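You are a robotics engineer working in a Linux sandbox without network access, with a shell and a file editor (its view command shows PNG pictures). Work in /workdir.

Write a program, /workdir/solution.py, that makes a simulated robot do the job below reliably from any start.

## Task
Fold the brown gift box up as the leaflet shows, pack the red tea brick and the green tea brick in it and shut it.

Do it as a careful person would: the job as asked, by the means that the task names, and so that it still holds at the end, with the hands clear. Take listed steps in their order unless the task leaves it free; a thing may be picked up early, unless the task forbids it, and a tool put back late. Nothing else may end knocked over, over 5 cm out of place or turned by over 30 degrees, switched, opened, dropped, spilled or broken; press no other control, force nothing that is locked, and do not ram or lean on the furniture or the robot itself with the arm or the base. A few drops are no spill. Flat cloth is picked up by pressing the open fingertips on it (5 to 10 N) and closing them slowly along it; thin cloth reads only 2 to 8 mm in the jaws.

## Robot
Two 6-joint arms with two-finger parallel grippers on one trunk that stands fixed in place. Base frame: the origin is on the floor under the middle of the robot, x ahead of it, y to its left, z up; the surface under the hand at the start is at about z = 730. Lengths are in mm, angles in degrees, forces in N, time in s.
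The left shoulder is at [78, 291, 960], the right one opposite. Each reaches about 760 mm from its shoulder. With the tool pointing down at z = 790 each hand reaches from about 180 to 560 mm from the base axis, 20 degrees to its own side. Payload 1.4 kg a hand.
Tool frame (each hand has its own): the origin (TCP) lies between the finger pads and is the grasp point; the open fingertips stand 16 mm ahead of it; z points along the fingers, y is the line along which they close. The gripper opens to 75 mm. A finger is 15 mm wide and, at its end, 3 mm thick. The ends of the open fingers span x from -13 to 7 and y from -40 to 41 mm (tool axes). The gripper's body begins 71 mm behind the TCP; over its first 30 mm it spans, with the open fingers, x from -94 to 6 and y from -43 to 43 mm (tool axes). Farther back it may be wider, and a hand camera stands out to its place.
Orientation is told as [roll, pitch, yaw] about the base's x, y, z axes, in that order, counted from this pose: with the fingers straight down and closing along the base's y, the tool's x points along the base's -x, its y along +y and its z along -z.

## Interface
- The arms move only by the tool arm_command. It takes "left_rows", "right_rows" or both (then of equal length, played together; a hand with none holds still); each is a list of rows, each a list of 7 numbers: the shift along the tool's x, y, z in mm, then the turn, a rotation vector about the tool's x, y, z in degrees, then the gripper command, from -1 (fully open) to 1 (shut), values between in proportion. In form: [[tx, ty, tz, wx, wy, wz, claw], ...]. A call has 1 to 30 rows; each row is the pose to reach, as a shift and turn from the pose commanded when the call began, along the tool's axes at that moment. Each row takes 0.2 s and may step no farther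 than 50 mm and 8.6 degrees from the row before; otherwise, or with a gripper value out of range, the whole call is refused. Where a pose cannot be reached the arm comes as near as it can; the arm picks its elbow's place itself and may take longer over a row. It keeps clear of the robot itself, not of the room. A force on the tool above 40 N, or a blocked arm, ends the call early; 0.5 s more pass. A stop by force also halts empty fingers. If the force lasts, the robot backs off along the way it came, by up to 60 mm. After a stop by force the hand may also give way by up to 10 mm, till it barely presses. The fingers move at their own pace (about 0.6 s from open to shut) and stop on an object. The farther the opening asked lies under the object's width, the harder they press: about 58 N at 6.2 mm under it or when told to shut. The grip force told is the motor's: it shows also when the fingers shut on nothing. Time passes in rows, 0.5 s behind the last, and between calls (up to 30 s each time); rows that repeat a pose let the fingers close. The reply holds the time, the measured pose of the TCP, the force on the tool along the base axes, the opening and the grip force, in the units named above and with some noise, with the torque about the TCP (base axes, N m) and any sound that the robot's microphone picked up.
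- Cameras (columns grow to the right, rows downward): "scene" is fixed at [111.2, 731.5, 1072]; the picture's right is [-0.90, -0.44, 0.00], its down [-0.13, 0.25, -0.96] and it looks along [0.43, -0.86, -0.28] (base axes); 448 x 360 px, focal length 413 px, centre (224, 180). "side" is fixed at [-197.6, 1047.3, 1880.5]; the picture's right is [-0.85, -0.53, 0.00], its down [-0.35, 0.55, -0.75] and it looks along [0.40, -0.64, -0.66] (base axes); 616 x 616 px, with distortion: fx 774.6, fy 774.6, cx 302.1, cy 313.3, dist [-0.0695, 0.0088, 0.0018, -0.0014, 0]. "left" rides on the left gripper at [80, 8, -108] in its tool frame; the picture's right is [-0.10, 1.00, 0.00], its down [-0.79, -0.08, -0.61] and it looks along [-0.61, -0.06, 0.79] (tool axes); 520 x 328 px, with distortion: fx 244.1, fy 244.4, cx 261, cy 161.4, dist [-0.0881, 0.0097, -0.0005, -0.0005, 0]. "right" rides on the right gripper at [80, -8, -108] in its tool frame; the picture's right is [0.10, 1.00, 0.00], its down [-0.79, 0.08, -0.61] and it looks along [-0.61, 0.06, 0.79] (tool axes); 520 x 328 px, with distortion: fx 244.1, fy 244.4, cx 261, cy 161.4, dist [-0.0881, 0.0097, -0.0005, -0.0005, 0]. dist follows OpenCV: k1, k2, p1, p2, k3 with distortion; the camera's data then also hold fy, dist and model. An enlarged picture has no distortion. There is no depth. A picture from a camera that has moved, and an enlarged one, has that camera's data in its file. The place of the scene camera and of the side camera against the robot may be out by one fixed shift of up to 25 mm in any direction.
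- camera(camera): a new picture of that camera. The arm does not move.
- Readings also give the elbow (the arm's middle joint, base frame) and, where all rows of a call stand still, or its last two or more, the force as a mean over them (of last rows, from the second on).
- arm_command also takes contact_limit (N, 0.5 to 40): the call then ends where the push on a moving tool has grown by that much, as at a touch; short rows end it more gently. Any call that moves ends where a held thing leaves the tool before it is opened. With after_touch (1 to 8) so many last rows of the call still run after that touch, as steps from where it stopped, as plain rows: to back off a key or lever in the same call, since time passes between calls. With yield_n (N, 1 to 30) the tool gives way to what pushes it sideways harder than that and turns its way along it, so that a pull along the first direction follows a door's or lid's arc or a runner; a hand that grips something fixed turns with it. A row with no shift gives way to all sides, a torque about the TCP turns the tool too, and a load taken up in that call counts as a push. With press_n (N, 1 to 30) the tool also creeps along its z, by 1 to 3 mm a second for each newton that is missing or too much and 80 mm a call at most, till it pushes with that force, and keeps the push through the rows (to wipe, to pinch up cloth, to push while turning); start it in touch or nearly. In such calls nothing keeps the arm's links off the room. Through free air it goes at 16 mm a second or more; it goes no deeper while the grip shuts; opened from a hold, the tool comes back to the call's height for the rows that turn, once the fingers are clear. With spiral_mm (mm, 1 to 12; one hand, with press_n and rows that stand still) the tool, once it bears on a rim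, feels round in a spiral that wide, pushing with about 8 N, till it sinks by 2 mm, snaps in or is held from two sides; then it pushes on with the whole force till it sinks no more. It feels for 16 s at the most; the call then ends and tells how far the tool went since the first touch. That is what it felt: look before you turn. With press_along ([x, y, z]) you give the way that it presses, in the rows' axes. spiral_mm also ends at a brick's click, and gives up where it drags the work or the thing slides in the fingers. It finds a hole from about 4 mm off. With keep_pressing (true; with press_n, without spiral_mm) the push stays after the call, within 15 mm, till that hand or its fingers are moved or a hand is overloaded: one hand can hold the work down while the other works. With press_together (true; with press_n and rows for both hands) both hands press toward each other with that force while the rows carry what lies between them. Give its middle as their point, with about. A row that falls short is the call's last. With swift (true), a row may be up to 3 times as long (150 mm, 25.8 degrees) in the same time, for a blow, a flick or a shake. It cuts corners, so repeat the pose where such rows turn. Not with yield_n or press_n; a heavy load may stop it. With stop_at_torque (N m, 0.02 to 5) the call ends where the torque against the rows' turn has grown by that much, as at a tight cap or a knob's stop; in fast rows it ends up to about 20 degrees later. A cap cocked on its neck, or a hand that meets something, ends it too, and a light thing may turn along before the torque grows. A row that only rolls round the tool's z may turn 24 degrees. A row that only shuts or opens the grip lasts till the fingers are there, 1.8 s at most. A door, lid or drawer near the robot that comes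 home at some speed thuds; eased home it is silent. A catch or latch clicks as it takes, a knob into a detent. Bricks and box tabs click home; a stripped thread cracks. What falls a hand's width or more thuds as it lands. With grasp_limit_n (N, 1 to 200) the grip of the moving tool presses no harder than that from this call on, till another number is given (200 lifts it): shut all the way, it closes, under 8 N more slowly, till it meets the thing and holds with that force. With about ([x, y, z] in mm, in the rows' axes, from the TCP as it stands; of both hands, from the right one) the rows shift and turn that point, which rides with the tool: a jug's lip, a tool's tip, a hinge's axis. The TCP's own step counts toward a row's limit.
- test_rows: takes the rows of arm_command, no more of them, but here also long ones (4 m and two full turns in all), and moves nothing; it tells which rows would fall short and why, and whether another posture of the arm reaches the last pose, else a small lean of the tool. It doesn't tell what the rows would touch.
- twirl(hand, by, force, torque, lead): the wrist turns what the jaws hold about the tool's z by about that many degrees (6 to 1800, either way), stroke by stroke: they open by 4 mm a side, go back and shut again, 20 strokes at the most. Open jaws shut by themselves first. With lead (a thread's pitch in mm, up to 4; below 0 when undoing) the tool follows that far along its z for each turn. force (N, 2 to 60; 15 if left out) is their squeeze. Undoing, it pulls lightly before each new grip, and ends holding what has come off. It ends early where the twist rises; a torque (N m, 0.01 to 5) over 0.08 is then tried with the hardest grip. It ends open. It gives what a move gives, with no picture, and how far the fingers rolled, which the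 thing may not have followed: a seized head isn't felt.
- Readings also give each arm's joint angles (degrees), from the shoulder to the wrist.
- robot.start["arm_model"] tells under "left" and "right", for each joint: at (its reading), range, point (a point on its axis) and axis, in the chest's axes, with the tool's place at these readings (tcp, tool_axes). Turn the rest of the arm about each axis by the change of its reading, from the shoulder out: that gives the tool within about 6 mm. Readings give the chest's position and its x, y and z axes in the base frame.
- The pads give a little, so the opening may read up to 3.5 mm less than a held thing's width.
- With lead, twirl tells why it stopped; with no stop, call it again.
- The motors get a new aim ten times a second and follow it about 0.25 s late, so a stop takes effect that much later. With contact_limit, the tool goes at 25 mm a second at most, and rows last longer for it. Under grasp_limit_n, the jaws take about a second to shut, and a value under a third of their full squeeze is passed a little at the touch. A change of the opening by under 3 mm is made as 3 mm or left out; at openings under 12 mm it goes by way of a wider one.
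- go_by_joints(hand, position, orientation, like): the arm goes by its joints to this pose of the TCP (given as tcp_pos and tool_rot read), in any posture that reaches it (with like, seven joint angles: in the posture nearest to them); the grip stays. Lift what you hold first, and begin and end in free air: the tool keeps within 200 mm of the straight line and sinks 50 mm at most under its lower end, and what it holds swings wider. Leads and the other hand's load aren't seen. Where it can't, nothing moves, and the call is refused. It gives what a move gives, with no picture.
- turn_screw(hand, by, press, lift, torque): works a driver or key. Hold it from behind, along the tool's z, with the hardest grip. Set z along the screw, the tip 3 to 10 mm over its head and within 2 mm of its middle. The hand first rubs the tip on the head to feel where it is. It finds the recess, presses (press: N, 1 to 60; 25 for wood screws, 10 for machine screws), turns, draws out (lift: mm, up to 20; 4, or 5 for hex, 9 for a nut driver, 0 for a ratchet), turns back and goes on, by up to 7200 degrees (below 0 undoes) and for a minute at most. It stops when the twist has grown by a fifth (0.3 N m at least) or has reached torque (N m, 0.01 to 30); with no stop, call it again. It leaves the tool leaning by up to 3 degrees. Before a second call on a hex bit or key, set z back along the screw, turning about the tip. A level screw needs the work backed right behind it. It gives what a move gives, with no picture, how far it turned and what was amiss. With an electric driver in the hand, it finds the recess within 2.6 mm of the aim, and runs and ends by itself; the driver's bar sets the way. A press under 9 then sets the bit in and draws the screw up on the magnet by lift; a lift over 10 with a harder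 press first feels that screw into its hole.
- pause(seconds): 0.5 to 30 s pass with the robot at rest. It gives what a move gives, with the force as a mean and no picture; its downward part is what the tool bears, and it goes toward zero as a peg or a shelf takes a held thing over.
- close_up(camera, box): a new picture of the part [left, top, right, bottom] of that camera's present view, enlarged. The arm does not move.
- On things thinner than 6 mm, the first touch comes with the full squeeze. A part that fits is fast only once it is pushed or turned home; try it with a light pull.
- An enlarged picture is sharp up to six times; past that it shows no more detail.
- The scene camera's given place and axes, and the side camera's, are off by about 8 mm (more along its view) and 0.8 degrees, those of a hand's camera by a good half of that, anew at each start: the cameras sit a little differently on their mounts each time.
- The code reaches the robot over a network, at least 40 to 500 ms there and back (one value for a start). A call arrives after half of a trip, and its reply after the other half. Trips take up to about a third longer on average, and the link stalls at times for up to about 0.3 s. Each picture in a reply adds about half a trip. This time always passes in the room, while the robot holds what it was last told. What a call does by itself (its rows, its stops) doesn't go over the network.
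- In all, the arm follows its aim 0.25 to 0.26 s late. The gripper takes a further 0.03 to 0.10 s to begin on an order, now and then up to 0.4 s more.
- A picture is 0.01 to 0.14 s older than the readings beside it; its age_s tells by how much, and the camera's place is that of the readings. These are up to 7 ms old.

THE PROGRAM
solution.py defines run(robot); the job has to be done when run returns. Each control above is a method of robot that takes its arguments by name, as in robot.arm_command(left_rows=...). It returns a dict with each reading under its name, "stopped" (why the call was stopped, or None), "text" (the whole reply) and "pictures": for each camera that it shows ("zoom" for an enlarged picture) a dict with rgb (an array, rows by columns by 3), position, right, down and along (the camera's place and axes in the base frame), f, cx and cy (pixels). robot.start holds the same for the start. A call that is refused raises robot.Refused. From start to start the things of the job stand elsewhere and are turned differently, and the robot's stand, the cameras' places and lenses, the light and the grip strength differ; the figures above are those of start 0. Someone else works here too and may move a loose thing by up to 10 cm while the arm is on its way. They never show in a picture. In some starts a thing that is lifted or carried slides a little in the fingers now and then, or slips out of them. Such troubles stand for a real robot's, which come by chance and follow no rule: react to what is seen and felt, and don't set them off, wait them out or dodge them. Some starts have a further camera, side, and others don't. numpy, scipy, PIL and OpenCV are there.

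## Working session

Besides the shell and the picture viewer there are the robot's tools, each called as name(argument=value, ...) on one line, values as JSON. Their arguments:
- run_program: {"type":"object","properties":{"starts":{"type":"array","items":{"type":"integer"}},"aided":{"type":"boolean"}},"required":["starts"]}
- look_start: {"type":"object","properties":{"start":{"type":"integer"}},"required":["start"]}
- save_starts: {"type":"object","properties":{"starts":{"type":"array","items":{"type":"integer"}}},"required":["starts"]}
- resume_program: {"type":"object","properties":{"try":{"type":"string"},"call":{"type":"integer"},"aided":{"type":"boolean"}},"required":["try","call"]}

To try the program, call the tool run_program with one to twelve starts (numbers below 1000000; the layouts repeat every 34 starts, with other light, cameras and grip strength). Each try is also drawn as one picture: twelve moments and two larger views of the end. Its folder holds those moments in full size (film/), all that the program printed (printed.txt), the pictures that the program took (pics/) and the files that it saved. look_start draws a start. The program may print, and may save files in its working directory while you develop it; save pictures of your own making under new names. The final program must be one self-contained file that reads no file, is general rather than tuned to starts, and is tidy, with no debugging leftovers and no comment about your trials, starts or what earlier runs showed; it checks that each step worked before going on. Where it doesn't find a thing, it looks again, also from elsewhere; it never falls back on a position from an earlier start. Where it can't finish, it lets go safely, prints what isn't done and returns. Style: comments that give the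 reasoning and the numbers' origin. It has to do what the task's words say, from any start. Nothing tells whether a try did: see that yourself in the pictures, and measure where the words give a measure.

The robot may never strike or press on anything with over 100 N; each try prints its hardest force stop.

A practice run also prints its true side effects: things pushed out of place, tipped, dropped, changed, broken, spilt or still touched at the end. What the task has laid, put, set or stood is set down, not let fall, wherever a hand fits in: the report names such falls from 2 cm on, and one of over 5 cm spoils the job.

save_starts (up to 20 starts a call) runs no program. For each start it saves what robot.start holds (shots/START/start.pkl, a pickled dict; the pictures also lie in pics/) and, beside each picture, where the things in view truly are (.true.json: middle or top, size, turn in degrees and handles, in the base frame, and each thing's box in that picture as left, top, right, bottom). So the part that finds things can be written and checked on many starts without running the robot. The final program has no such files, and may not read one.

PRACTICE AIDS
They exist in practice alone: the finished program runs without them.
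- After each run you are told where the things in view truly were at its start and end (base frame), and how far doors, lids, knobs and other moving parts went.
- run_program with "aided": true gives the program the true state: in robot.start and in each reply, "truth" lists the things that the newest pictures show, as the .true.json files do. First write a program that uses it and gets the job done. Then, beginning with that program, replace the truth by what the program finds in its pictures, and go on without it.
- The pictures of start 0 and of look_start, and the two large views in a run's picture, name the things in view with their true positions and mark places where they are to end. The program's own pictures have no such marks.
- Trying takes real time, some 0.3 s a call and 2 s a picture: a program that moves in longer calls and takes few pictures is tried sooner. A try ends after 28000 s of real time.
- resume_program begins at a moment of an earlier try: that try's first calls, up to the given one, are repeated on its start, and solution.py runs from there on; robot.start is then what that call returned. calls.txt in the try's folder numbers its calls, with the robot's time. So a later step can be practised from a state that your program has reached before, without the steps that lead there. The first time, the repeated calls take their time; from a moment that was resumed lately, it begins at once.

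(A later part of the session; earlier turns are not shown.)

```bash
cd /workdir && for s in 50 48; do echo "--- $s"; grep "look \|^moved\|^overlook\|^packed\|AGAIN\|^WORK\|^set down\|^brick\|trouble" runs/049_start$s/log.txt | sed -n '/WORK back wall/,$p' | sed -e 's/ [LR][FB]E=[-0-9/]*//g' -e 's/ [LR]S=[-0-9/]*//g' -e 's/ [lr]:F\[[-0-9 ]*\]//g' | cut -c1-170 | head -32; done; sed -n 206,250p src/c_see.py; sed -n 274,333p src/c_see.py
```

```text
--- 50
WORK back wall left 9
  look right c508 met0.86 box[336.3 80.7 52.4] err[3.9 -10.5 -1.2 -4.0 0.2 -0.2]
  look left c512 met0.83 box[336.8 80.5 53.1] err[-5.7 -5.7 -1.7 1.6 4.0 0.5]
  look left c518 met0.83 box[336.7 80.7 52.9] err[-8.1 -7.3 0.1 1.1 4.0 0.4]
  look left c523 met0.91 box[336.6 80.9 52.6] err[-5.8 -6.5 -2.2 1.3 4.0 0.2]
WORK green tea brick right 13
brick gripped c530 t1368 w47.7 g32 B[341 85]53
  look right c533 met-1.00 box[337.6 136.2 51.3] err[4.1 -39.5 -2.2 -3.0 0.3 0.9]
  brick trouble the box is not where it was
set down c537 t1392 w47.4 g30 B[341 166]51 IW=99 BW=41
AGAIN c537 t1392 w47.4 g30 B[341 166]51 green tea brick the box is not where it was
overlook c544 t1402 B[341 166]51 0.68 [345.5 152.0 52.4] FW=88 WT=79 IW=96 BW=42 LID=9 LF=54 LLW=94 RLW=98
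WORK green tea brick right 10
brick gripped c550 t1418 w47.7 g31 B[341 166]51
  brick trouble stopped in row 27 (right hand): the held thing left the tool; the commanded pose is now the measured one
brick gripped c557 t1436 w47.7 g32 B[341 166]51
  look right c559 met0.84 box[345.6 152.0 52.4] err[7.9 -24.7 -0.2 -5.2 -3.0 1.4]
set down c561 t1447 w47.7 g32 B[342 167]52
  look right c563 met0.56 box[345.5 151.9 52.4] err[7.1 -26.5 -0.5 -4.7 -2.4 1.0]
packed c563 t1449 w59.5 g0 B[342 167]52
  look left c566 met0.78 box[345.6 151.9 52.4] err[2.5 -11.6 1.9 3.2 3.3 0.0]
  look left c572 met0.82 box[354.5 112.5 -73.8] err[2.4 -11.4 7.6 3.5 2.7 -0.0]
moved c572 t1478 w30.1 g0 B[358 137]-75 BW=40
WORK red tea brick left 13
brick gripped c577 t1490 w47.7 g33 B[358 137]-75
  look left c580 met0.84 box[354.5 112.4 -73.7] err[-2.2 -9.9 2.4 4.4 2.1 1.4]
set down c582 t1503 w47.7 g33 B[358 137]-75
  look left c584 met0.74 box[354.5 112.3 -73.6] err[-2.3 -10.5 2.6 4.3 2.5 1.4]
packed c584 t1506 w59.8 g0 B[358 137]-75
WORK lid right 15
  look left c587 met0.80 box[354.4 113.5 -75.0] err[-3.6 -22.0 3.4 2.3 5.0 -0.0]
  look right c592 met0.81 box[358.2 113.3 -73.9] err[1.3 -28.4 10.7 -4.1 -0.3 1.8] WT=76/84
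--- 48
WORK back wall right 10
  look left c537 met0.89 box[335.5 -94.7 -56.2] err[2.6 0.0 -4.4 4.5 3.2 2.8]
  look right c541 met0.79 box[335.8 -94.6 -56.7] err[-11.9 -12.3 0.4 -1.3 0.9 1.0]
  look right c547 met0.87 box[335.7 -94.8 -56.5] err[-13.5 -11.8 0.9 -1.2 0.8 1.2]
  look right c552 met0.78 box[335.6 -95.1 -56.1] err[-13.3 -12.4 -1.6 -0.8 -0.0 1.0]
WORK red tea brick left 13
brick gripped c559 t1281 w47.8 g35 B[345 -79]-57
  look left c562 met0.80 box[335.6 -95.1 -56.0] err[-2.6 3.3 0.1 3.5 2.7 2.5]
set down c564 t1294 w47.6 g33 B[345 -79]-57
  look left c566 met0.72 box[335.6 -95.1 -56.0] err[-2.7 3.7 1.0 3.7 2.2 2.7]
packed c566 t1296 w59.4 g0 B[345 -79]-57
  look right c569 met0.73 box[335.7 -95.4 -55.6] err[-8.2 -13.8 6.4 -1.8 -0.2 2.4]
  look right c575 met0.77 box[346.4 -83.5 74.3] err[-8.3 -14.4 11.2 -1.6 0.8 1.8]
moved c575 t1322 w29.9 g0 B[362 -75]74 BW=40
WORK green tea brick right 13
brick gripped c580 t1333 w47.6 g36 B[362 -75]74
  look right c583 met0.75 box[346.6 -83.3 74.4] err[-10.6 -14.7 7.2 -2.2 -0.9 2.0]
set down c585 t1344 w47.6 g35 B[362 -75]74
  look right c587 met0.54 box[346.6 -83.4 74.3] err[-10.9 -14.0 7.1 -2.1 -0.4 1.8]
packed c587 t1346 w59.7 g0 B[362 -75]74
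WORK lid left 13
  look right c590 met0.78 box[346.9 -83.1 74.6] err[-13.6 -14.8 5.6 -2.3 1.6 1.9]
  look left c594 met0.78 box[354.6 -75.1 74.1] err[-15.3 -10.8 6.3 4.3 3.8 2.1] FW=86/91 WT=81/87 IW=96/92 BW=87/40 LID=93/9 LF=85/56
AGAIN c595 t1366 w0.0 g44 w0.0 g42 B[366 -69]73 WT=89 IW=90 BW=92 LID=67 LLW=92 LF=60 lid stopped in row 18 (left hand): the force on the tool passed its limit at 40 N (t
overlook c604 t1378 B[365 -69]73 FW=89 BW=46 LID=34 LF=56 0.73 [362.5 -75.6 73.1] FW=86 WT=81 IW=96 BW=60 LID=13 LF=66 LLW=95 RLW=101
WORK lid left 14
  look right c608 met0.81 box[362.5 -75.6 73.1] err[-5.4 -7.8 4.3 -4.5 -0.1 -0.6] WT=81/89 IW=96/90 BW=60/46 LID=15/34 LF=64/56
  look left c612 met0.72 box[362.5 -75.6 73.2] err[-4.2 -22.8 -5.5 3.0 3.5 1.4] FW=86/91 WT=81/89 IW=96/90 BW=59/46 LID=15/34 LF=64/56
  look right c617 met0.85 box[362.5 -75.6 73.1] err[-7.0 -10.2 3.2 -4.5 0.4 -0.7] WT=81/89 IW=96/90 BW=87/80 LID=52/63 LF=63/54
  look left c623 met-1.00 box[354.0 -101.8 74.8] err[-2.5 -17.7 -0.4 2.4 5.4 1.1] WT=81/89 IW=96/90 LID=53/72
AGAIN c623 t1417 w0.0 g46 w20.9 g0 B[368 -62]74 lid the box is not where it was
overlook c632 t1430 B[368 -61]74 BW=51 LID=39 LF=56 0.74 [367.2 -61.2 73.7] FW=86 WT=82 IW=96 BW=60 LID=20 LF=66 LLW=95 RLW=101
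def cast(frames, origin, rays):
    """For each ray, the multiple of its length at which it first meets one of the panels."""
    nearest = np.full(len(rays), np.inf)
    for name, frame in frames.items():
        start, way = carry(inv(frame), origin), rays @ frame[:3, :3]
        for face in (0, CARD):
            t = (face - start[2]) / np.where(abs(way[:, 2]) < 1e-9, 1e-9, way[:, 2])
            cell = np.clip((start[:2] + t[:, None] * way[:, :2] + (170, 130)) * 2 + 0.5, 0, (879, 519)).astype(int)
            hit = (CELLS[cell[:, 1], cell[:, 0]] == NAMES.index(name)) & (t > 0)
            nearest = np.where(hit, np.minimum(nearest, t), nearest)
    return nearest


class Tracker:
    """A Kalman filter over the box's place, its creases' angles and the pose error of each viewer.

    A hand truly lies millimetres and degrees from its reading, so a picture tells only where the
    box is against that hand. The filter shares each surprise out between box and hand.
    """
    BOX = slice(0, 3)
    VIEWER = {'left': slice(3, 9), 'right': slice(9, 15), 'scene': slice(15, 21)}
    LOST = 0.35  # a picture that meets less of the model's outline shows something else
    CREASE = {name: 21 + i for i, name in enumerate(HINGES)}

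    def __init__(self):
        self.x = np.zeros(21 + len(HINGES))
        spread = [50, 50, 20] + ([8] * 3 + [3] * 3) * 2 + [15] * 3 + [1] * 3 + [0.3] * len(HINGES)
        self.P = np.diag(np.square(spread))

    def box(self):
        return planar(*self.x[self.BOX], TABLE)

    def angles(self):
        return {name: self.x[i] for name, i in self.CREASE.items()}

    def angle(self, name):
        return self.x[self.CREASE[name]]

    def frames(self, **changed):
        return {name: self.box() @ M for name, M in panel_frames({**self.angles(), **changed}).items()}

    def error(self, viewer):
        e = self.x[self.VIEWER[viewer]]
        return from_rotvec(np.radians(e[3:])), e[:3]

    def _edges(self, picture):
        """The model's rim points that should show against the background, with their Jacobian."""
        camera, frames = self.camera(picture), self.frames()
        eye, (P, out, up) = camera[:3, 3], self.rim()
        from_above, from_outside = ((eye - P) * up).sum(1) > 0, ((eye - P) * out).sum(1) > 0
        P = P + CARD * up * (from_above != from_outside)[:, None]  # the cut's edge that makes the outline
        across = unit(np.cross(P - eye, np.cross(up, out)))
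        across *= np.sign((across * (out + up * np.where(from_above != from_outside, 1, -1)[:, None])).sum(1))[:, None]
        uv, depth = picture.project(camera, P)
        keep = picture.shows(uv, depth)
        for px in (2, 6):
            keep[keep] = np.isinf(cast(frames, eye, (P + across * (depth * px / picture.f)[:, None] - eye)[keep]))
        P, uv, depth, across = P[keep], uv[keep], depth[keep], across[keep]
        normal = unit((across @ camera[:3, :3])[:, :2])
        pull = np.c_[normal, -((uv - picture.centre) * normal).sum(1) / picture.f] @ camera[:3, :3].T
        pull *= (picture.f / depth)[:, None]  # pixels along the normal for each mm that the point moves

        def turning(point):
            return np.radians(np.cross(P - point, pull))

        J = np.zeros((len(P), len(self.x)))
        J[:, self.BOX] = np.c_[pull[:, :2], turning(self.box()[:3, 3])[:, 2]]
        J[:, self.VIEWER[picture.viewer]] = -np.c_[pull, turning(picture.pivot)]
        for i, name in enumerate(HINGES):
            parent, point, axis, _ = PANELS[name]
            swing = turning(carry(frames[parent], (*point, CARD / 2))) @ frames[parent][:3, :3] @ axis
            J[:, self.CREASE[name]] = swing * CARRIES[RIM_PANEL[keep], i]
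        return uv, normal, J

    def fit(self, picture):
        """Draws the model's outline onto the picture's. Returns the share of it that was met."""
        seen, seen_normal = picture.outline()
        if len(seen) < 30:
            return 0.0
        tree = cKDTree(np.c_[seen, 25 * seen_normal])
        prior, known = self.x.copy(), inv(self.P)
        for share in 0.7 ** np.arange(11):
            uv, normal, J = self._edges(picture)
            if len(uv) < 10:
                self.x = prior
                return 0.0
            near = tree.query(np.c_[uv, 25 * normal])[1]
            miss = ((seen[near] - uv) * normal).sum(1)
            allowed = 1.2 + share * np.sqrt((J @ self.P * J).sum(1))
            weight = (1 + ((seen[near] - uv) ** 2).sum(1) / (1.5 * allowed) ** 2) ** -2
            weight *= (seen_normal[near] * normal).sum(1) > 0.8
            # Neighbouring points err alike, so each counts as if it were 2 pixels uncertain.
            gained = J.T * weight / (2 + 0.3 * (allowed - 1.2)) ** 2
            total = known + gained @ J
            self.x = self.x + np.linalg.solve(total, gained @ miss - known @ (self.x - prior))
        self.P = inv(total)
        return float((weight > 0.25).mean())

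    def cover(self, picture, shape=()):
        """Cells of the picture where the model lies on card, less those where it does not."""
        camera, uv = self.camera(picture), picture.grid(4)
        uv = uv[~picture.unseen[uv[:, 1], uv[:, 0]]]
        uv = uv[np.isfinite(cast(self.frames(**dict(shape)), camera[:3, 3], picture.rays(camera, uv)))]
        return float(picture.card[uv[:, 1], uv[:, 0]].sum())
```

```bash
cd /workdir; wc -l src/*.py; cat src/f_work.py
```

```text
   138 src/a_geom.py
   107 src/b_arm.py
   418 src/c_see.py
   235 src/d_rig.py
   108 src/e_plan.py
   823 src/f_work.py
   189 src/g_pack.py
   127 src/h_job.py
  2145 total


# ---------------------------------------------------------------- the pieces of work
class Crease:
    """Tool poses about a crease. Its frame has y inward and z up; a positive roll leans the hand inward."""

    def __init__(self, frame, flip, lean):
        self.frame, self.flip, self.lean = frame, flip, lean

    def tool(self, y, z, roll, inner=0.0):
        """The pose (box frame) with the point `inner` mm inward of the fingertips' middle at (y, z)."""
        axes = rot(X, -roll) @ rot(Y, self.lean) @ rot(Z, 90 - 90 * self.flip) @ DOWN
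        return self.frame @ tool_at((0, y, z), axes, self.flip * inner)

    def where(self, tool, inner=0.0):
        """(y, z) of that point for a tool pose in the box frame."""
        return carry(inv(self.frame) @ tool, (0, self.flip * inner, TIP))[1:]


def on_panel(angle, reach, off=0.0):
    """(y, z) of a point `reach` out from the crease and `off` to the inside of the panel's middle plane."""
    return vec(-reach * cos(angle) + off * sin(angle), CARD / 2 + reach * sin(angle) + off * cos(angle))


def clear_of_walls(M, front):
    """Whether the shut fingers at M (box frame) keep off the sides, and off the front wall if that stands."""
    P = carry(M, np.concatenate([np.linspace(tip, root, 30) for tip, root in (
        ((6.5, y, TIP), (6.5, 5 * y, -40)) for y in (3, -3))] + [np.linspace((-6, 0, TIP), (-80, 0, -60), 40)]))
    P = P[P[:, 2] < 50]
    return not ((abs(P[:, 1]) > 72) & (abs(P[:, 0]) < 125)).any() and not (front and (P[:, 0] < -50).any())


def holding_stances(point, away, front=False):
    """Ways to stand shut fingertips on the base at `point`, upright or leaning toward `away` (degrees)."""
    tilts = [(0, 0)] + [(lean, away + turn) for lean in (15, 28) for turn in (-50, 0, 50)]
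    poses = [(lean, tool_at((*point, CARD), rot(rot(Z, way) @ Y, lean) @ rot(Z, yaw) @ DOWN))
             for lean, way in tilts for yaw in range(0, 360, 45)]
    return [Stance([M, shifted(M, 50 * Z)], 0, lean / 10) for lean, M in poses if clear_of_walls(M, front)]


class Work:
    """A piece of work for one hand. If it has `holds`, the other hand presses the base down meanwhile."""
    hands, holds, hand, stance, hold = HANDS, (), HANDS[0], None, None
    least = ENOUGH  # with a smaller margin, the box is moved first
    shapes = ()  # the crease angles that it may leave, done or not
    needs_table = np.zeros((1, 3))  # box points that must lie over the table

    @staticmethod
    def gap(balls, hold_balls):
        return gap_between(balls, hold_balls).min()

    def suits(self, boxes, rig):
        """Whether the box may lie so, the arms' reach apart."""
        return (self.needs_table @ np.swapaxes(boxes[..., :3, :3], -1, -2))[..., 0].min(-1) + boxes[..., 0, 3] > rig.near - 18

    def start(self, rig, hand, stance, hold):
        self.rig, self.world, self.hand, self.stance, self.hold = rig, rig.world, hand, stance, hold

    def placed(self, M, push=(0, 0, 0)):
        """A box-frame pose in the base frame, commanded past it so far that the tips push so (box frame, N)."""
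        box = self.world.box()
        return loaded(self.hand, box @ M, box[:3, :3] @ push)

    def tool(self):
        return inv(self.world.box()) @ self.rig.true(self.hand)

    def go(self, *way, **options):
        return self.rig.go(self.hand, *way, **options)

    def touch(self, tool):
        """Lowers the hand in steps to where the box-frame pose `tool` should touch. Returns how much higher it does."""
        self.go(self.placed(shifted(tool, 8 * Z)), step=10)
        offset, free = self.rig.settle(self.hand, self.placed(shifted(tool, 8 * Z))) * (1, 1, 0), self.rig.force(self.hand)[2]
        for height in (4, 1.5, -1, -4, -7):
            self.go(shifted(self.placed(tool), offset + height * Z), step=3)
            if self.rig.force(self.hand)[2] > max(free, 0) + 3:
                break
        log('touch', height, f1(offset), f1(self.tool()[:3, 3] - tool[:3, 3]), f0(self.rig.force(self.hand)))
        return self.tool()[2, 3] - tool[2, 3]

    def hold_down(self, press):
        rig, hand = self.rig, OTHER[self.hand]
        down, above = self.hold.poses[:2]
        rig.travel(hand, self.world.box() @ above, 0)
        rig.look(hand)
        down = self.world.box() @ down
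        rig.go(hand, shifted(down, 8 * Z), step=12, hold=0)
        rig.go(hand, loaded(hand, down, -0.7 * press * Z), step=3, hold=2)
        for _ in range(3):
            missing = press - rig.force(hand)[2]
            if missing < 4:
                break
            rig.go(hand, shifted(rig.aim(hand), -min(missing / 2.5, 5) * Z), step=3, hold=2)
        st('hold')

    def grip_card(self, force):
        self.rig.grip(self.hand, 0, force)
        st('gripped')
        if not self.rig.has_card(self.hand):
            raise Again('the jaws have missed the card')

    def let_up(self):
        hand = OTHER[self.hand]
        self.rig.go(hand, self.world.box() @ self.hold.poses[1], step=12)


class Panel(Work):
    """Stands up a panel that lies flat on the table, with one hand: pinch, bite, and squeeze past upright."""
    BITE, BITE_WIDTH = 55, 22
    inside, roll, misses = 6, 37, 0  # of the pinch

    def __init__(self, name, frames, length, overfold=0, enough=0, swing=124):
        self.name, self.length, self.overfold, self.enough, self.swing = name, length, overfold, enough, swing
        self.shapes = [{name: angle} for angle in range(0, 105, 6)]
        self.needs_table = np.array([carry(frame, (0, -length - 15, 0)) for frame in frames])
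        creases = [Crease(frame, flip, lean) for frame in frames for flip in (1, -1) for lean in (0, -8, 8, -15, 15)]
        self.stances = [Stance(self.passes(c), 45, abs(c.lean) / 3, crease=c) for c in creases]

    def passes(self, crease):
        return [crease.tool(5, 0, self.roll, 22), crease.tool(-self.length, 5, self.BITE - 90),
                crease.tool(-self.length - 10, 45, self.BITE - 90), crease.tool(14, 22, 34), crease.tool(0, 70, 0)]

    def approach(self, step):
        """Goes to where the step begins, and looks."""
        rig, crease, length = self.rig, self.stance.crease, self.length
        if step == self.pinch:
            width = self.inside + length + 6
            rig.travel(self.hand, self.placed(crease.tool(self.inside, 45, -2, width / 2)), width, clear=40)
        elif step == self.bite:
            rig.travel(self.hand, self.lower_pad((-length - 12, 30), self.BITE_WIDTH), self.BITE_WIDTH, clear=25)
        else:
            rig.travel(self.hand, self.placed(crease.tool(length + 10, length + 14, 3, OPEN / 2)), OPEN, clear=45)
        rig.look(self.hand, self.shapes)

    def land(self, inside, roll, width):
        """Sets the inner fingertip down `inside` the crease. Returns the height that it reads there."""
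        return CARD + self.touch(self.stance.crease.tool(inside, CARD, roll, width / 2)) - 0.5

    def pinch(self):
        """Clamps the panel between its crease and its cut edge and rolls the hand about the crease.

        Both fingertips must bear at first: the inner on the card, the outer on the table, 2.8 mm lower. The hand's
        true roll is known to 2 degrees only, so another is tried after a miss. The edge would soon slide off the
        pad's end, so a first, short roll only bends it up for a second. Returns whether both went through.
        """
        rig, crease, length, inside, press = self.rig, self.stance.crease, self.length, self.inside, 27
        span, level, rolls = inside + length, (-3, -5.2, -1)[self.misses % 3], 0

        def at(roll, width, force, above=0, y=inside):
            return self.placed(crease.tool(y, floor + above, roll, width / 2), -force * Z)

        def rolled(roll):  # as the panel rises, the inner fingertip slides up to the crease and the jaws follow
            return at(roll, np.interp(roll, (10, 25), (span - 2, min(span - 2, length - 4.7 * (inside > 4)))), press)

        floor = self.land(inside + 2, level, span + 6)
        with suppress(Again):  # a panel that pops out of the jaws ends the call
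            for roll in 22, self.roll:
                self.go(at(level, span + 6, 0.6 * press, y=inside + 2), (at(level, span, press), span), step=2.5, turn=4)
                floor -= np.clip((press - 4 - rig.force(self.hand)[2]) / 2.5, 0, 4)
                st('level', level)
                clamped = at(level, span, press)
                self.go((clamped, 0), clamped, clamped, *map(rolled, np.linspace(0, roll, 9)[1:]),
                        turn=2.4, hold=2 + 6 * rolls, grasp_limit_n=12.5)
                st('rolled', f1(crease.where(self.tool(), rig.width(self.hand) / 2)))
                if rig.width(self.hand) < length - 9:
                    break
                self.go((at(roll, span + 6, press / 2), span + 6), hold=2, loose=True, grasp_limit_n=200)
                rolls += 1
        if rolls < 2:
            self.go(shifted(rig.true(self.hand), 14 * Z), loose=True)
        self.go((at(10, span + 12, 0, 6 if rolls == 2 else 20), span + 12), at(0, span + 12, 0, 35), loose=True, grasp_limit_n=200)
        self.misses += rolls == 0
        self.world.expect(self.name, max((4, 14, 0.63 * self.roll)[rolls], self.world.angle(self.name)), 4)
        self.world.loosen(Tracker.BOX, 3, 1)
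        st('pinched', rolls)
        return rolls == 2

    def lower_pad(self, point, width, roll=BITE - 90):
        return self.placed(self.stance.crease.tool(*point, roll, -width / 2))

    def feel_table(self, width):
        """Touches the table outside the raised edge with the lower finger. Returns the height that it reads."""
        # The finger's back touches 1.5 mm under its pad's end.
        return vec(0, self.touch(self.stance.crease.tool(-self.length - 12, 1.5, self.BITE - 90, -width / 2)))

    def bite(self):
        """Slips the lower pad under the raised edge, shuts, and swings the panel up about its crease."""
        rig, crease, length, width, to = self.rig, self.stance.crease, self.length, self.BITE_WIDTH, self.swing
        along, across = on_panel(self.BITE, 1) - on_panel(self.BITE, 0), on_panel(self.BITE, 0, 1) - on_panel(0, 0)
        edge, lift = on_panel(self.world.angle(self.name), length), self.feel_table(width)
        depth = min(16, (edge[1] - 4.4) / along[1])
        before, under = edge + 5 * along - width / 2 * across + lift, edge - 1.2 * across - depth * along + lift
        before[1] = max(before[1], under[1] + 1)
        self.go(self.lower_pad(before + (-2, 5), width), self.lower_pad(before, width), step=5)
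        offset = rig.settle(self.hand, self.lower_pad(before, width))
        self.go(shifted(self.lower_pad(under + (1.5, 0), width), offset), step=3, hold=2)
        st('under', f1(under), f1(crease.where(self.tool(), -width / 2)), f1(offset))
        rig.grip(self.hand, 0, 45, rows=3)
        st('bit')

        def swung(angle):
            return self.placed(crease.tool(*(on_panel(angle, length - depth) + lift), angle - 90))

        if rig.width(self.hand) < 1:
            self.go((self.lower_pad(before + (-2, 5), width), width), step=5, grasp_limit_n=200)
            self.world.expect(self.name, self.world.angle(self.name) - 6, 5)
            return
        self.world.loosen(Tracker.BOX, 5, 2)
        self.go(swung(self.BITE), *map(swung, np.linspace(self.BITE, to, 10)), step=4, turn=4, hold=12)
        st('swung')
        flat = 1.2 < rig.width(self.hand) < 2.4  # wider, the pads had only the edge between them, at a slant
        self.world.expect(self.name, (0.54 if flat else 0.42) * to, 8)
        self.go(*map(swung, np.linspace(to, 75, 5)), (swung(75), 30), swung(75), swung(75),
                self.placed(crease.tool(*on_panel(75, length + 25), -15)), loose=True, grasp_limit_n=200)
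        st('bitten')

    def squeeze(self):
        """With the inner fingertip standing on the card, the outer one folds the panel far past upright."""
        rig, crease, length, overfold, press = self.rig, self.stance.crease, self.length, self.overfold, 27
        first = self.world.angle(self.name)
        inside = min(OPEN - 10 - length * cos(min(first, 90)), length + 20)  # the outer finger clears the edge by 10
        self.go(self.placed(crease.tool(inside, length + 8, 3, OPEN / 2)), hold=0)
        floor = self.land(inside, 3, OPEN)

        def at(angle, force=press):
            y, z = on_panel(angle, length - 9, -2) - (inside, 4)  # a leaning finger stands on its back corner
            roll = min(np.degrees(np.arctan2(z, -y)), np.interp(angle, (75, 120), (3, 28)))
            width = (inside * sin(angle) + 2.6 * cos(angle) + 2) / sin(angle - roll)
            push = crease.frame[:3, :3] @ vec(0, force / 9, -force)  # the inward part spares the inner tip's friction
            return self.placed(crease.tool(inside, floor, roll, width / 2), push), width

        self.go(self.placed(crease.tool(inside, floor, 3, OPEN / 2), -0.85 * press * Z), step=3)
        self.go(*map(at, np.linspace(70, overfold, 16)), step=3, turn=2.5, hold=2)
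        st('over', f'in{inside:.0f} w{at(overfold)[1]:.0f}', f1(crease.where(self.tool(), rig.width(self.hand) / 2) - (0, floor)))
        rig.wait(10)
        st('held')
        self.world.expect(self.name, 0.57 * overfold, 6)
        for ear in (name for name in HINGES if PANELS[name][0] == self.name):
            self.world.expect(ear, -11, 3)  # a side folded so far wedges its ears backward
        self.go(*[at(angle, 12) for angle in (130, 115, 100, 85)], (at(70, 3)[0], OPEN), step=5, turn=5, hold=0, loose=True)
        self.go(self.placed(crease.tool(inside, length + 20, 3, OPEN / 2)), step=15, hold=0, loose=True)
        self.world.loosen(Tracker.BOX, 3, 1)
        st('squeezed')

    def next_step(self, enough, doubt=0):
        angle = self.world.angle(self.name)
        if angle > enough:
            return None
        return self.pinch if self.length * sin(min(angle, 90)) < 8 else self.bite if angle < 56 + doubt else self.squeeze

    def do(self):
        """The angle shows best from where the next step begins, so each step is chosen again from there."""
        enough = self.enough
        for _ in range(12):
            step = self.next_step(enough)
            self.approach(step)
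            if step in (self.next_step(enough, doubt) for doubt in (-4, 4)):
                if step is None:
                    return
                step()
                enough -= 2 * (step == self.squeeze)  # each further squeeze gains less than a picture errs
        raise Again(f'the {self.name} does not stay up')


def side_work(side):
    s = SIGN[side]
    return Panel(side + ' side', [planar(x, 81.5 * s, 90 + 90 * s) for x in (0, -40, 40)], 39.4, 151, 84)


def wing_work(side):
    s = SIGN[side]
    return Panel(side + ' lid wing', [planar(178, 77 * s, 90 + 90 * s)], 31.3, 165, 88)
< truncated lines 283-532 >
...(3, 10, 0)), 40), hold=2, loose=True, grasp_limit_n=200)
        st('opened')
        self.go(self.placed(crease.tool(3, 60, 0)), step=15, loose=True)

    def do(self):
        rig, world, crease = self.rig, self.world, self.stance.crease
        self.hold_down(22)
        rig.travel(self.hand, self.placed(crease.tool(-58, 60, self.LEAN, -self.WIDE / 2)), self.WIDE)
        rig.look(self.hand, self.shapes)
        if world.angle('front wall') < 80:
            self.clicks = rig.clicks
        felt = self.touch(crease.tool(-54, 2, self.LEAN, -self.WIDE / 2)) * Z
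        self.roll(felt)
        self.lock(felt)
        for name, angle in (self.shapes[0] if self.clicked() else self.shapes[1]).items():
            world.expect(name, angle, 3 if self.clicked() else 10)
        rig.look(self.hand, self.shapes)
        if not self.clicked() and world.angle('front wall') > 80:  # the tabs stand on their slots' edges
            top = crease.tool(4.5, 42, 0)
            self.go((self.placed(shifted(top, 12 * Z)), 0))
            top = shifted(top, self.touch(top) * Z)
            self.go(self.placed(top, -24 * Z), step=2.5, hold=3)
            st('pressed')
            self.go(self.placed(shifted(top, 20 * Z)), step=10)
        self.let_up()
        st('rolled')
        if not self.clicked() or world.angle('front wall') < 80:
            raise Again('the front wall does not lock')


BACK = planar(66.7, 0, 90)


class Lid(Work):
    """What raising the back wall and shutting the lid have in common: a push on the lid's outer face."""
    creases = [Crease(BACK, flip, lean) for flip in (1, -1) for lean in (0, -10, 10, -20, 20)]
    wall, turn = 0, 0  # the back wall's angle at rest, and the lid's against the table

    def point(self, turn, reach, off=0.0):
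        """(y, z) of a point `reach` along the lid, which has turned so far from lying flat.

        The back wall has the longer lever, so it stands upright when the lid is 20 degrees past that.
        """
        wall = np.interp(turn, (self.turn, max(110, self.turn + 50)), (self.wall, 90))
        return on_panel(wall, 39) + on_panel(turn, reach, off) - on_panel(0, 0)

    def behind(self, crease, turn, back=0.0):
        """The pose with the shut fingers behind the lid's end."""
        if turn < 65:  # the lid's end rides on the finger's back, which thickens by 0.17 mm for each mm
            end = self.point(turn, 122.6, -1.4)
            under = np.clip((end[1] - 7) / sin(55), 0, 30)
            tip = end + under * vec(cos(55), -sin(55)) - (2.5 + 0.17 * under) * vec(sin(55), cos(55))
        else:
            tip = self.point(turn, 92, -np.interp(turn, (65, 180), (4.5, 2.7)))
        return crease.tool(tip[0] - back, max(tip[1], 4), -35)

    def pushing(self, turn, force=2):
        """2 N near the lid's end make the crease's moment."""
        return self.placed(self.behind(self.stance.crease, turn), force * vec(-sin(turn), 0, cos(turn)))

    def note_angles(self):
        self.wall = self.world.angle('back wall')
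        self.turn = self.wall + self.world.angle('lid')

    def get_behind(self):
        self.note_angles()
        self.rig.travel(self.hand, self.placed(shifted(self.behind(self.stance.crease, self.turn, 45), 25 * Z)), 0, clear=25)
        self.rig.look(self.hand, self.shapes)
        self.note_angles()
        self.go(self.placed(self.behind(self.stance.crease, self.turn, 25)), step=12)


class BackUp(Lid):
    """Lifts the lid by its flap, gets a finger under it, and pushes till the back wall stands."""
    name = 'back wall'
    shapes = [{'back wall': wall, 'lid': lid} for wall in (0, 10, 20, 32, 43) for lid in (0, 8, 25, 45)]

    def __init__(self):
        self.stances = [Stance([self.on_flap(c, 0), self.on_flap(c, 42), self.behind(c, 12, 45), self.behind(c, 55),
                                self.behind(c, 112)], 20, abs(c.lean) / 4, crease=c) for c in self.creases]
        self.holds = holding_stances((-10, 25), 180, True) + holding_stances((-10, -25), 180, True)

    def on_flap(self, crease, turn, up=14):
        """The pose with the flap between the jaws; it stands about 65 degrees off the lid."""
        roll = -20 + 0.76 * turn
        return crease.tool(*(self.point(turn, 122.6) + up * vec(sin(roll), cos(roll))), roll)

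    def lift(self):
        rig, crease = self.rig, self.stance.crease
        self.wall = self.turn = 0
        rig.travel(self.hand, self.placed(self.on_flap(crease, 0, 55)), 34)
        rig.look(self.hand)
        self.go(self.placed(self.on_flap(crease, 0)), step=12)
        self.grip_card(45)
        self.go(*[self.placed(self.on_flap(crease, turn), 1.5 * Z) for turn in np.linspace(5, 42, 8)], step=12, hold=10)
        st('lifted')
        *lowering, low = (self.placed(self.on_flap(crease, turn)) for turn in (32, 22, 14))
        self.go(*lowering, low, (low, 34), low, low, self.placed(self.on_flap(crease, 14, 60)), loose=True, grasp_limit_n=200)
        self.world.expect('back wall', 10, 4)
        self.world.expect('lid', 4, 3)
        st('let go')

    def do(self):
        rig, world, crease = self.rig, self.world, self.stance.crease
        self.hold_down(15)
        self.note_angles()
        if self.turn < 9:
            self.lift()
        self.get_behind()
        if self.turn < 7:
            raise Again('the lid still lies flat')
        self.go(*map(self.pushing, np.linspace(self.turn, 114, 18)), step=14, hold=6)
        st('stands')
        self.go(*map(self.pushing, np.linspace(112, 55, 8)), self.placed(self.behind(crease, 55, 40)), hold=0)
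        world.expect('back wall', 43, 5)
        world.expect('lid', 8, 4)
        rig.look(self.hand, self.shapes)
        self.let_up()
        st('back up')
        if world.angle('back wall') < 30:  # an ear has stood in its way
            rig.done -= {side + ' back ear' for side in HANDS}
            raise Again('the back wall has not come upright')


class Shut(Lid):
    """One hand leans the lid over and pins the box; the other takes the lid's end in its open jaws and tucks it in.

    Its outer fingertip folds the flap and its inner one keeps the lid down. Only the flap's spring against
    the inner wall holds the lid shut, so the flap is folded no farther than it must be to go in.
    """
    name, least = 'lid', 11
    ROLL, DEPTH, WIDTH = -45, 19, 21  # the front hand's lean, how far from the flap's crease it bears, its opening
    shapes = [{'back wall': wall, 'lid': lid, 'lid flap': flap} for wall, lid, flap in (
        (87, 93, 85), (86, 89, 89), (86, 84, 94), (43, 8, 56), (48, 25, 58), (52, 44, 60), (52, 58, 62))]

    def __init__(self):
        self.stances = [Stance([self.behind(c, 55, 45), self.behind(c, 95), self.behind(c, 150), self.on_ridge(),
                                self.on_ridge()], 0, crease=c) for c in self.creases if not c.lean]
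        creases = [Crease(FRONT, flip, 0) for flip in (1, -1)]
        self.holds = [Stance([self.on_wall(c), shifted(self.on_wall(c), vec(-20, 0, 40)), self.thumb(c, 142, 55),
                              self.thumb(c, 156, 55), self.astride(c, 46, -30)], 0, crease=c) for c in creases]

    @staticmethod
    def gap(balls, hold_balls):
        """The two hands pass their poses in step."""
        return min(gap_between(a, b) for a, b in zip(balls, hold_balls))

    def on_wall(self, crease):
        return crease.tool(3, 41.8, self.ROLL, -2.5)

    @staticmethod
    def on_ridge(up=0, back=0):
        """The pose that rests the slanted edge of the fingers' fin on the ridge between back wall and lid."""
        axes = HALF_TURN[:3, :3] @ DOWN
        return pose(axes, vec(67.5 + back, 0, 41.3 + up) - axes @ vec(-24, 0, -3.5))

    def thumb(self, crease, turn, flap, back=0):
        """The pose with the outer fingertip on the flap, when the lid's root has given `back` mm."""
        slant = 270 - turn - flap
        y, z = (vec(133.3 + back, 40.4) + 122.6 * vec(cos(turn), sin(turn)) - self.DEPTH * vec(sin(slant), cos(slant))
                + (CARD / 2 + 1.3) * vec(-cos(slant), sin(slant)) - 1.3 * vec(sin(self.ROLL), cos(self.ROLL)))
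        return crease.tool(y, z, self.ROLL, -self.WIDTH / 2 - 1.3)

    def astride(self, crease, z, roll):
        """The pose with the outer fingertip over the wall top and the inner one over the lid."""
        return crease.tool(3, z, roll, -self.WIDTH / 2)

    def tuck(self):
        """Returns the offset that the front hand's friction took."""
        rig, world, front, crease, flap_side = self.rig, self.world, OTHER[self.hand], self.stance.crease, self.hold.crease
        rest = world.angle('lid flap')

        def thumb(turn, flap):
            """The pose that the readings should show, and the push that makes the crease's 0.095 N m."""
            folded = np.clip((flap - rest) / (100 - rest), 0, 1)
            M = world.box() @ self.thumb(flap_side, turn, flap, -2.3 + 5.3 * folded)
            push = world.box()[:3, :3] @ (vec(-cos(turn), 0, -sin(turn)) * 95 / self.DEPTH * folded)
            return shifted(M, 0.8 * (push - M[:3, 2] * (push @ M[:3, 2]))), push

        def pushing(turn, flap):
            return shifted(loaded(front, *thumb(turn, flap)), offset)

        def note(tag):
            st(tag, f1(crease.where(self.tool())), f1(flap_side.where(inv(world.box()) @ rig.true(front), -self.WIDTH / 2)))

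        self.hold_down(18)
        self.get_behind()
        self.go(*map(self.pushing, np.linspace(self.turn, 145, 16)), self.pushing(150, 0), step=14)
        note('leaning')
        world.expect('back wall', 90, 2)
        world.expect('lid', 60, 4)
        self.let_up()
        rig.go(front, (shifted(thumb(140, rest)[0], 10 * Z), self.WIDTH))
        rig.look(front)
        rig.go(front, thumb(144, rest)[0], step=8)
        offset = rig.settle(front, thumb(144, rest)[0])
        rig.go(front, *[pushing(turn, rest) for turn in (148, 152, 156)], step=5)
        note('taken')
        self.go(shifted(rig.aim(self.hand), 10 * Z), self.placed(self.behind(crease, 150, 80)), self.placed(self.on_ridge(60)))
        rig.look(self.hand)
        self.go(self.placed(self.on_ridge(10)), step=12)
        behind = rig.settle(self.hand, self.placed(self.on_ridge(10)))
        self.go(shifted(self.placed(self.on_ridge(), (-4, 0, -17)), behind), step=3, hold=2)
        note('ridge')
        for _ in range(3):
            missing = 21 - rig.force(self.hand)[2]
            if missing < 3:
                break
            self.go(shifted(rig.aim(self.hand), -min(missing / 2, 5) * Z), step=3, hold=2)
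            note('ridge')
        world.loosen(Tracker.BOX, 4, 1.5)
        world.expect('lid', 66, 3)
        rig.look(front)
        note('placed')
        behind = rig.aim(self.hand)[:3, 3] - self.placed(self.on_ridge(), (-4, 0, -20))[:3, 3]

        def pin(forward):
            return shifted(self.placed(self.on_ridge(), (-forward, 0, -20)), behind)

        for turn, flap, forward in ((156, 70, 6), (158, 85, 7), (159, 96, 8), (160, 106, 8), (165, 107, 8), (169.5, 105, 8)):
            rig.go(front, pushing(turn, flap), step=2, hold=2, beside=pin(forward))
            note(f'turn{turn}')
        over = world.box() @ self.astride(flap_side, 44, -30)
        rig.go(front, shifted(loaded(front, over, -2 * Z), offset), step=2, turn=2, hold=2, beside=pin(4))
        note('released')
        self.go(self.placed(self.on_ridge(10)), step=3, hold=0)
        self.go(self.placed(self.on_ridge(70, 110)))
        for name, angle in self.shapes[0].items():
            world.expect(name, angle, 2)
        return offset

    def do(self):
        rig, world, front, flap_side = self.rig, self.world, OTHER[self.hand], self.hold.crease
        self.note_angles()
        if self.turn < 165:
            offset = self.tuck()
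        else:
            offset = vec(0, 0, 0)
            rig.travel(front, world.box() @ self.astride(flap_side, 75, 3), self.WIDTH)
        for enough in (176, 173, 170):  # pictures tell the lid's turn to 5 degrees
            down = world.box() @ self.astride(flap_side, 43, 3)
            rig.go(front, *[shifted(loaded(front, down, -force * Z), offset) for force in (3, 10)], step=3, turn=3, hold=10)
            st('pressed')
            rig.go(front, shifted(down, 15 * Z), step=4, hold=0)
            rig.go(front, shifted(down, world.box()[:3, :3] @ (-70, 0, 80)), hold=10)
            world.loosen(Tracker.BOX, 5, 2)
            rig.look(front, self.shapes)
            self.note_angles()
            st('shut', self.turn)
            if self.turn > enough:
                return
            if self.turn < 160:  # the flap is not in
                break
            rig.go(front, world.box() @ self.astride(flap_side, 75, 3))
        raise Again('the lid does not stay shut')


class Handle(Work):
    """Slides the box over the table by one of its standing sides."""
    name = 'moving the box'

    def __init__(self, sides):
        self.stances = []
        for side, x, flip, lean in itertools.product(sides, (0, -20, 20), (1, -1), (0, -15, 15)):
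            crease = Crease(planar(x, 81.5 * SIGN[side], 90 + 90 * SIGN[side]), flip, lean)
            grasp = crease.tool(-1, 18, -3)
            fin = carry(grasp, np.linspace((-6, 0, TIP), (-51.5, 0, -33), 20))
            if abs(fin[fin[:, 2] < 46, 0]).max() < 48:  # clear of the ears
                self.stances.append(Stance([grasp, crease.tool(-3, 70, -3)], 30, abs(lean) / 5))

    def legs(self, way, far):
        """Splits the way into parts (hand, stance, box poses), each as long as one grip can take the box."""
        grips = list(itertools.product(HANDS, self.stances))
        margin, found, at = np.array([margins(*grip, way, far)[0] for grip in grips]), [], 0
        while at < len(way) - 1:
            least = np.minimum.accumulate(margin[:, at:], axis=1)
            counts = (least > ENOUGH).sum(1)
            best = max(range(len(grips)), key=lambda i: (counts[i], least[i, max(counts[i] - 1, 0)]))
            if counts[best] < 2:
                break
            found.append((*grips[best], way[at:at + counts[best]]))
            at += counts[best] - 1
        return len(way) - 1 - at, found

    def do(self, way):
        rig, world = self.rig, self.world
        grasp, above = self.stance.poses
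        rig.travel(self.hand, self.placed(above), 36)
        rig.look(self.hand)
        self.go(self.placed(grasp), step=12)
        self.grip_card(45)
        held = inv(world.box()) @ rig.true(self.hand)
        try:
            self.go(*[box @ grasp for box in way], step=14, turn=4, hold=2)
        finally:
            box = rig.true(self.hand) @ inv(held)
            world.x[Tracker.BOX] = *box[:2, 3], heading(box)
            world.loosen(Tracker.BOX, 5, 2)
        here = rig.true(self.hand)
        self.go((here, 30), here, here, self.placed(above), step=15, loose=True, grasp_limit_n=200)
        rig.look(self.hand)
        st('moved')
```

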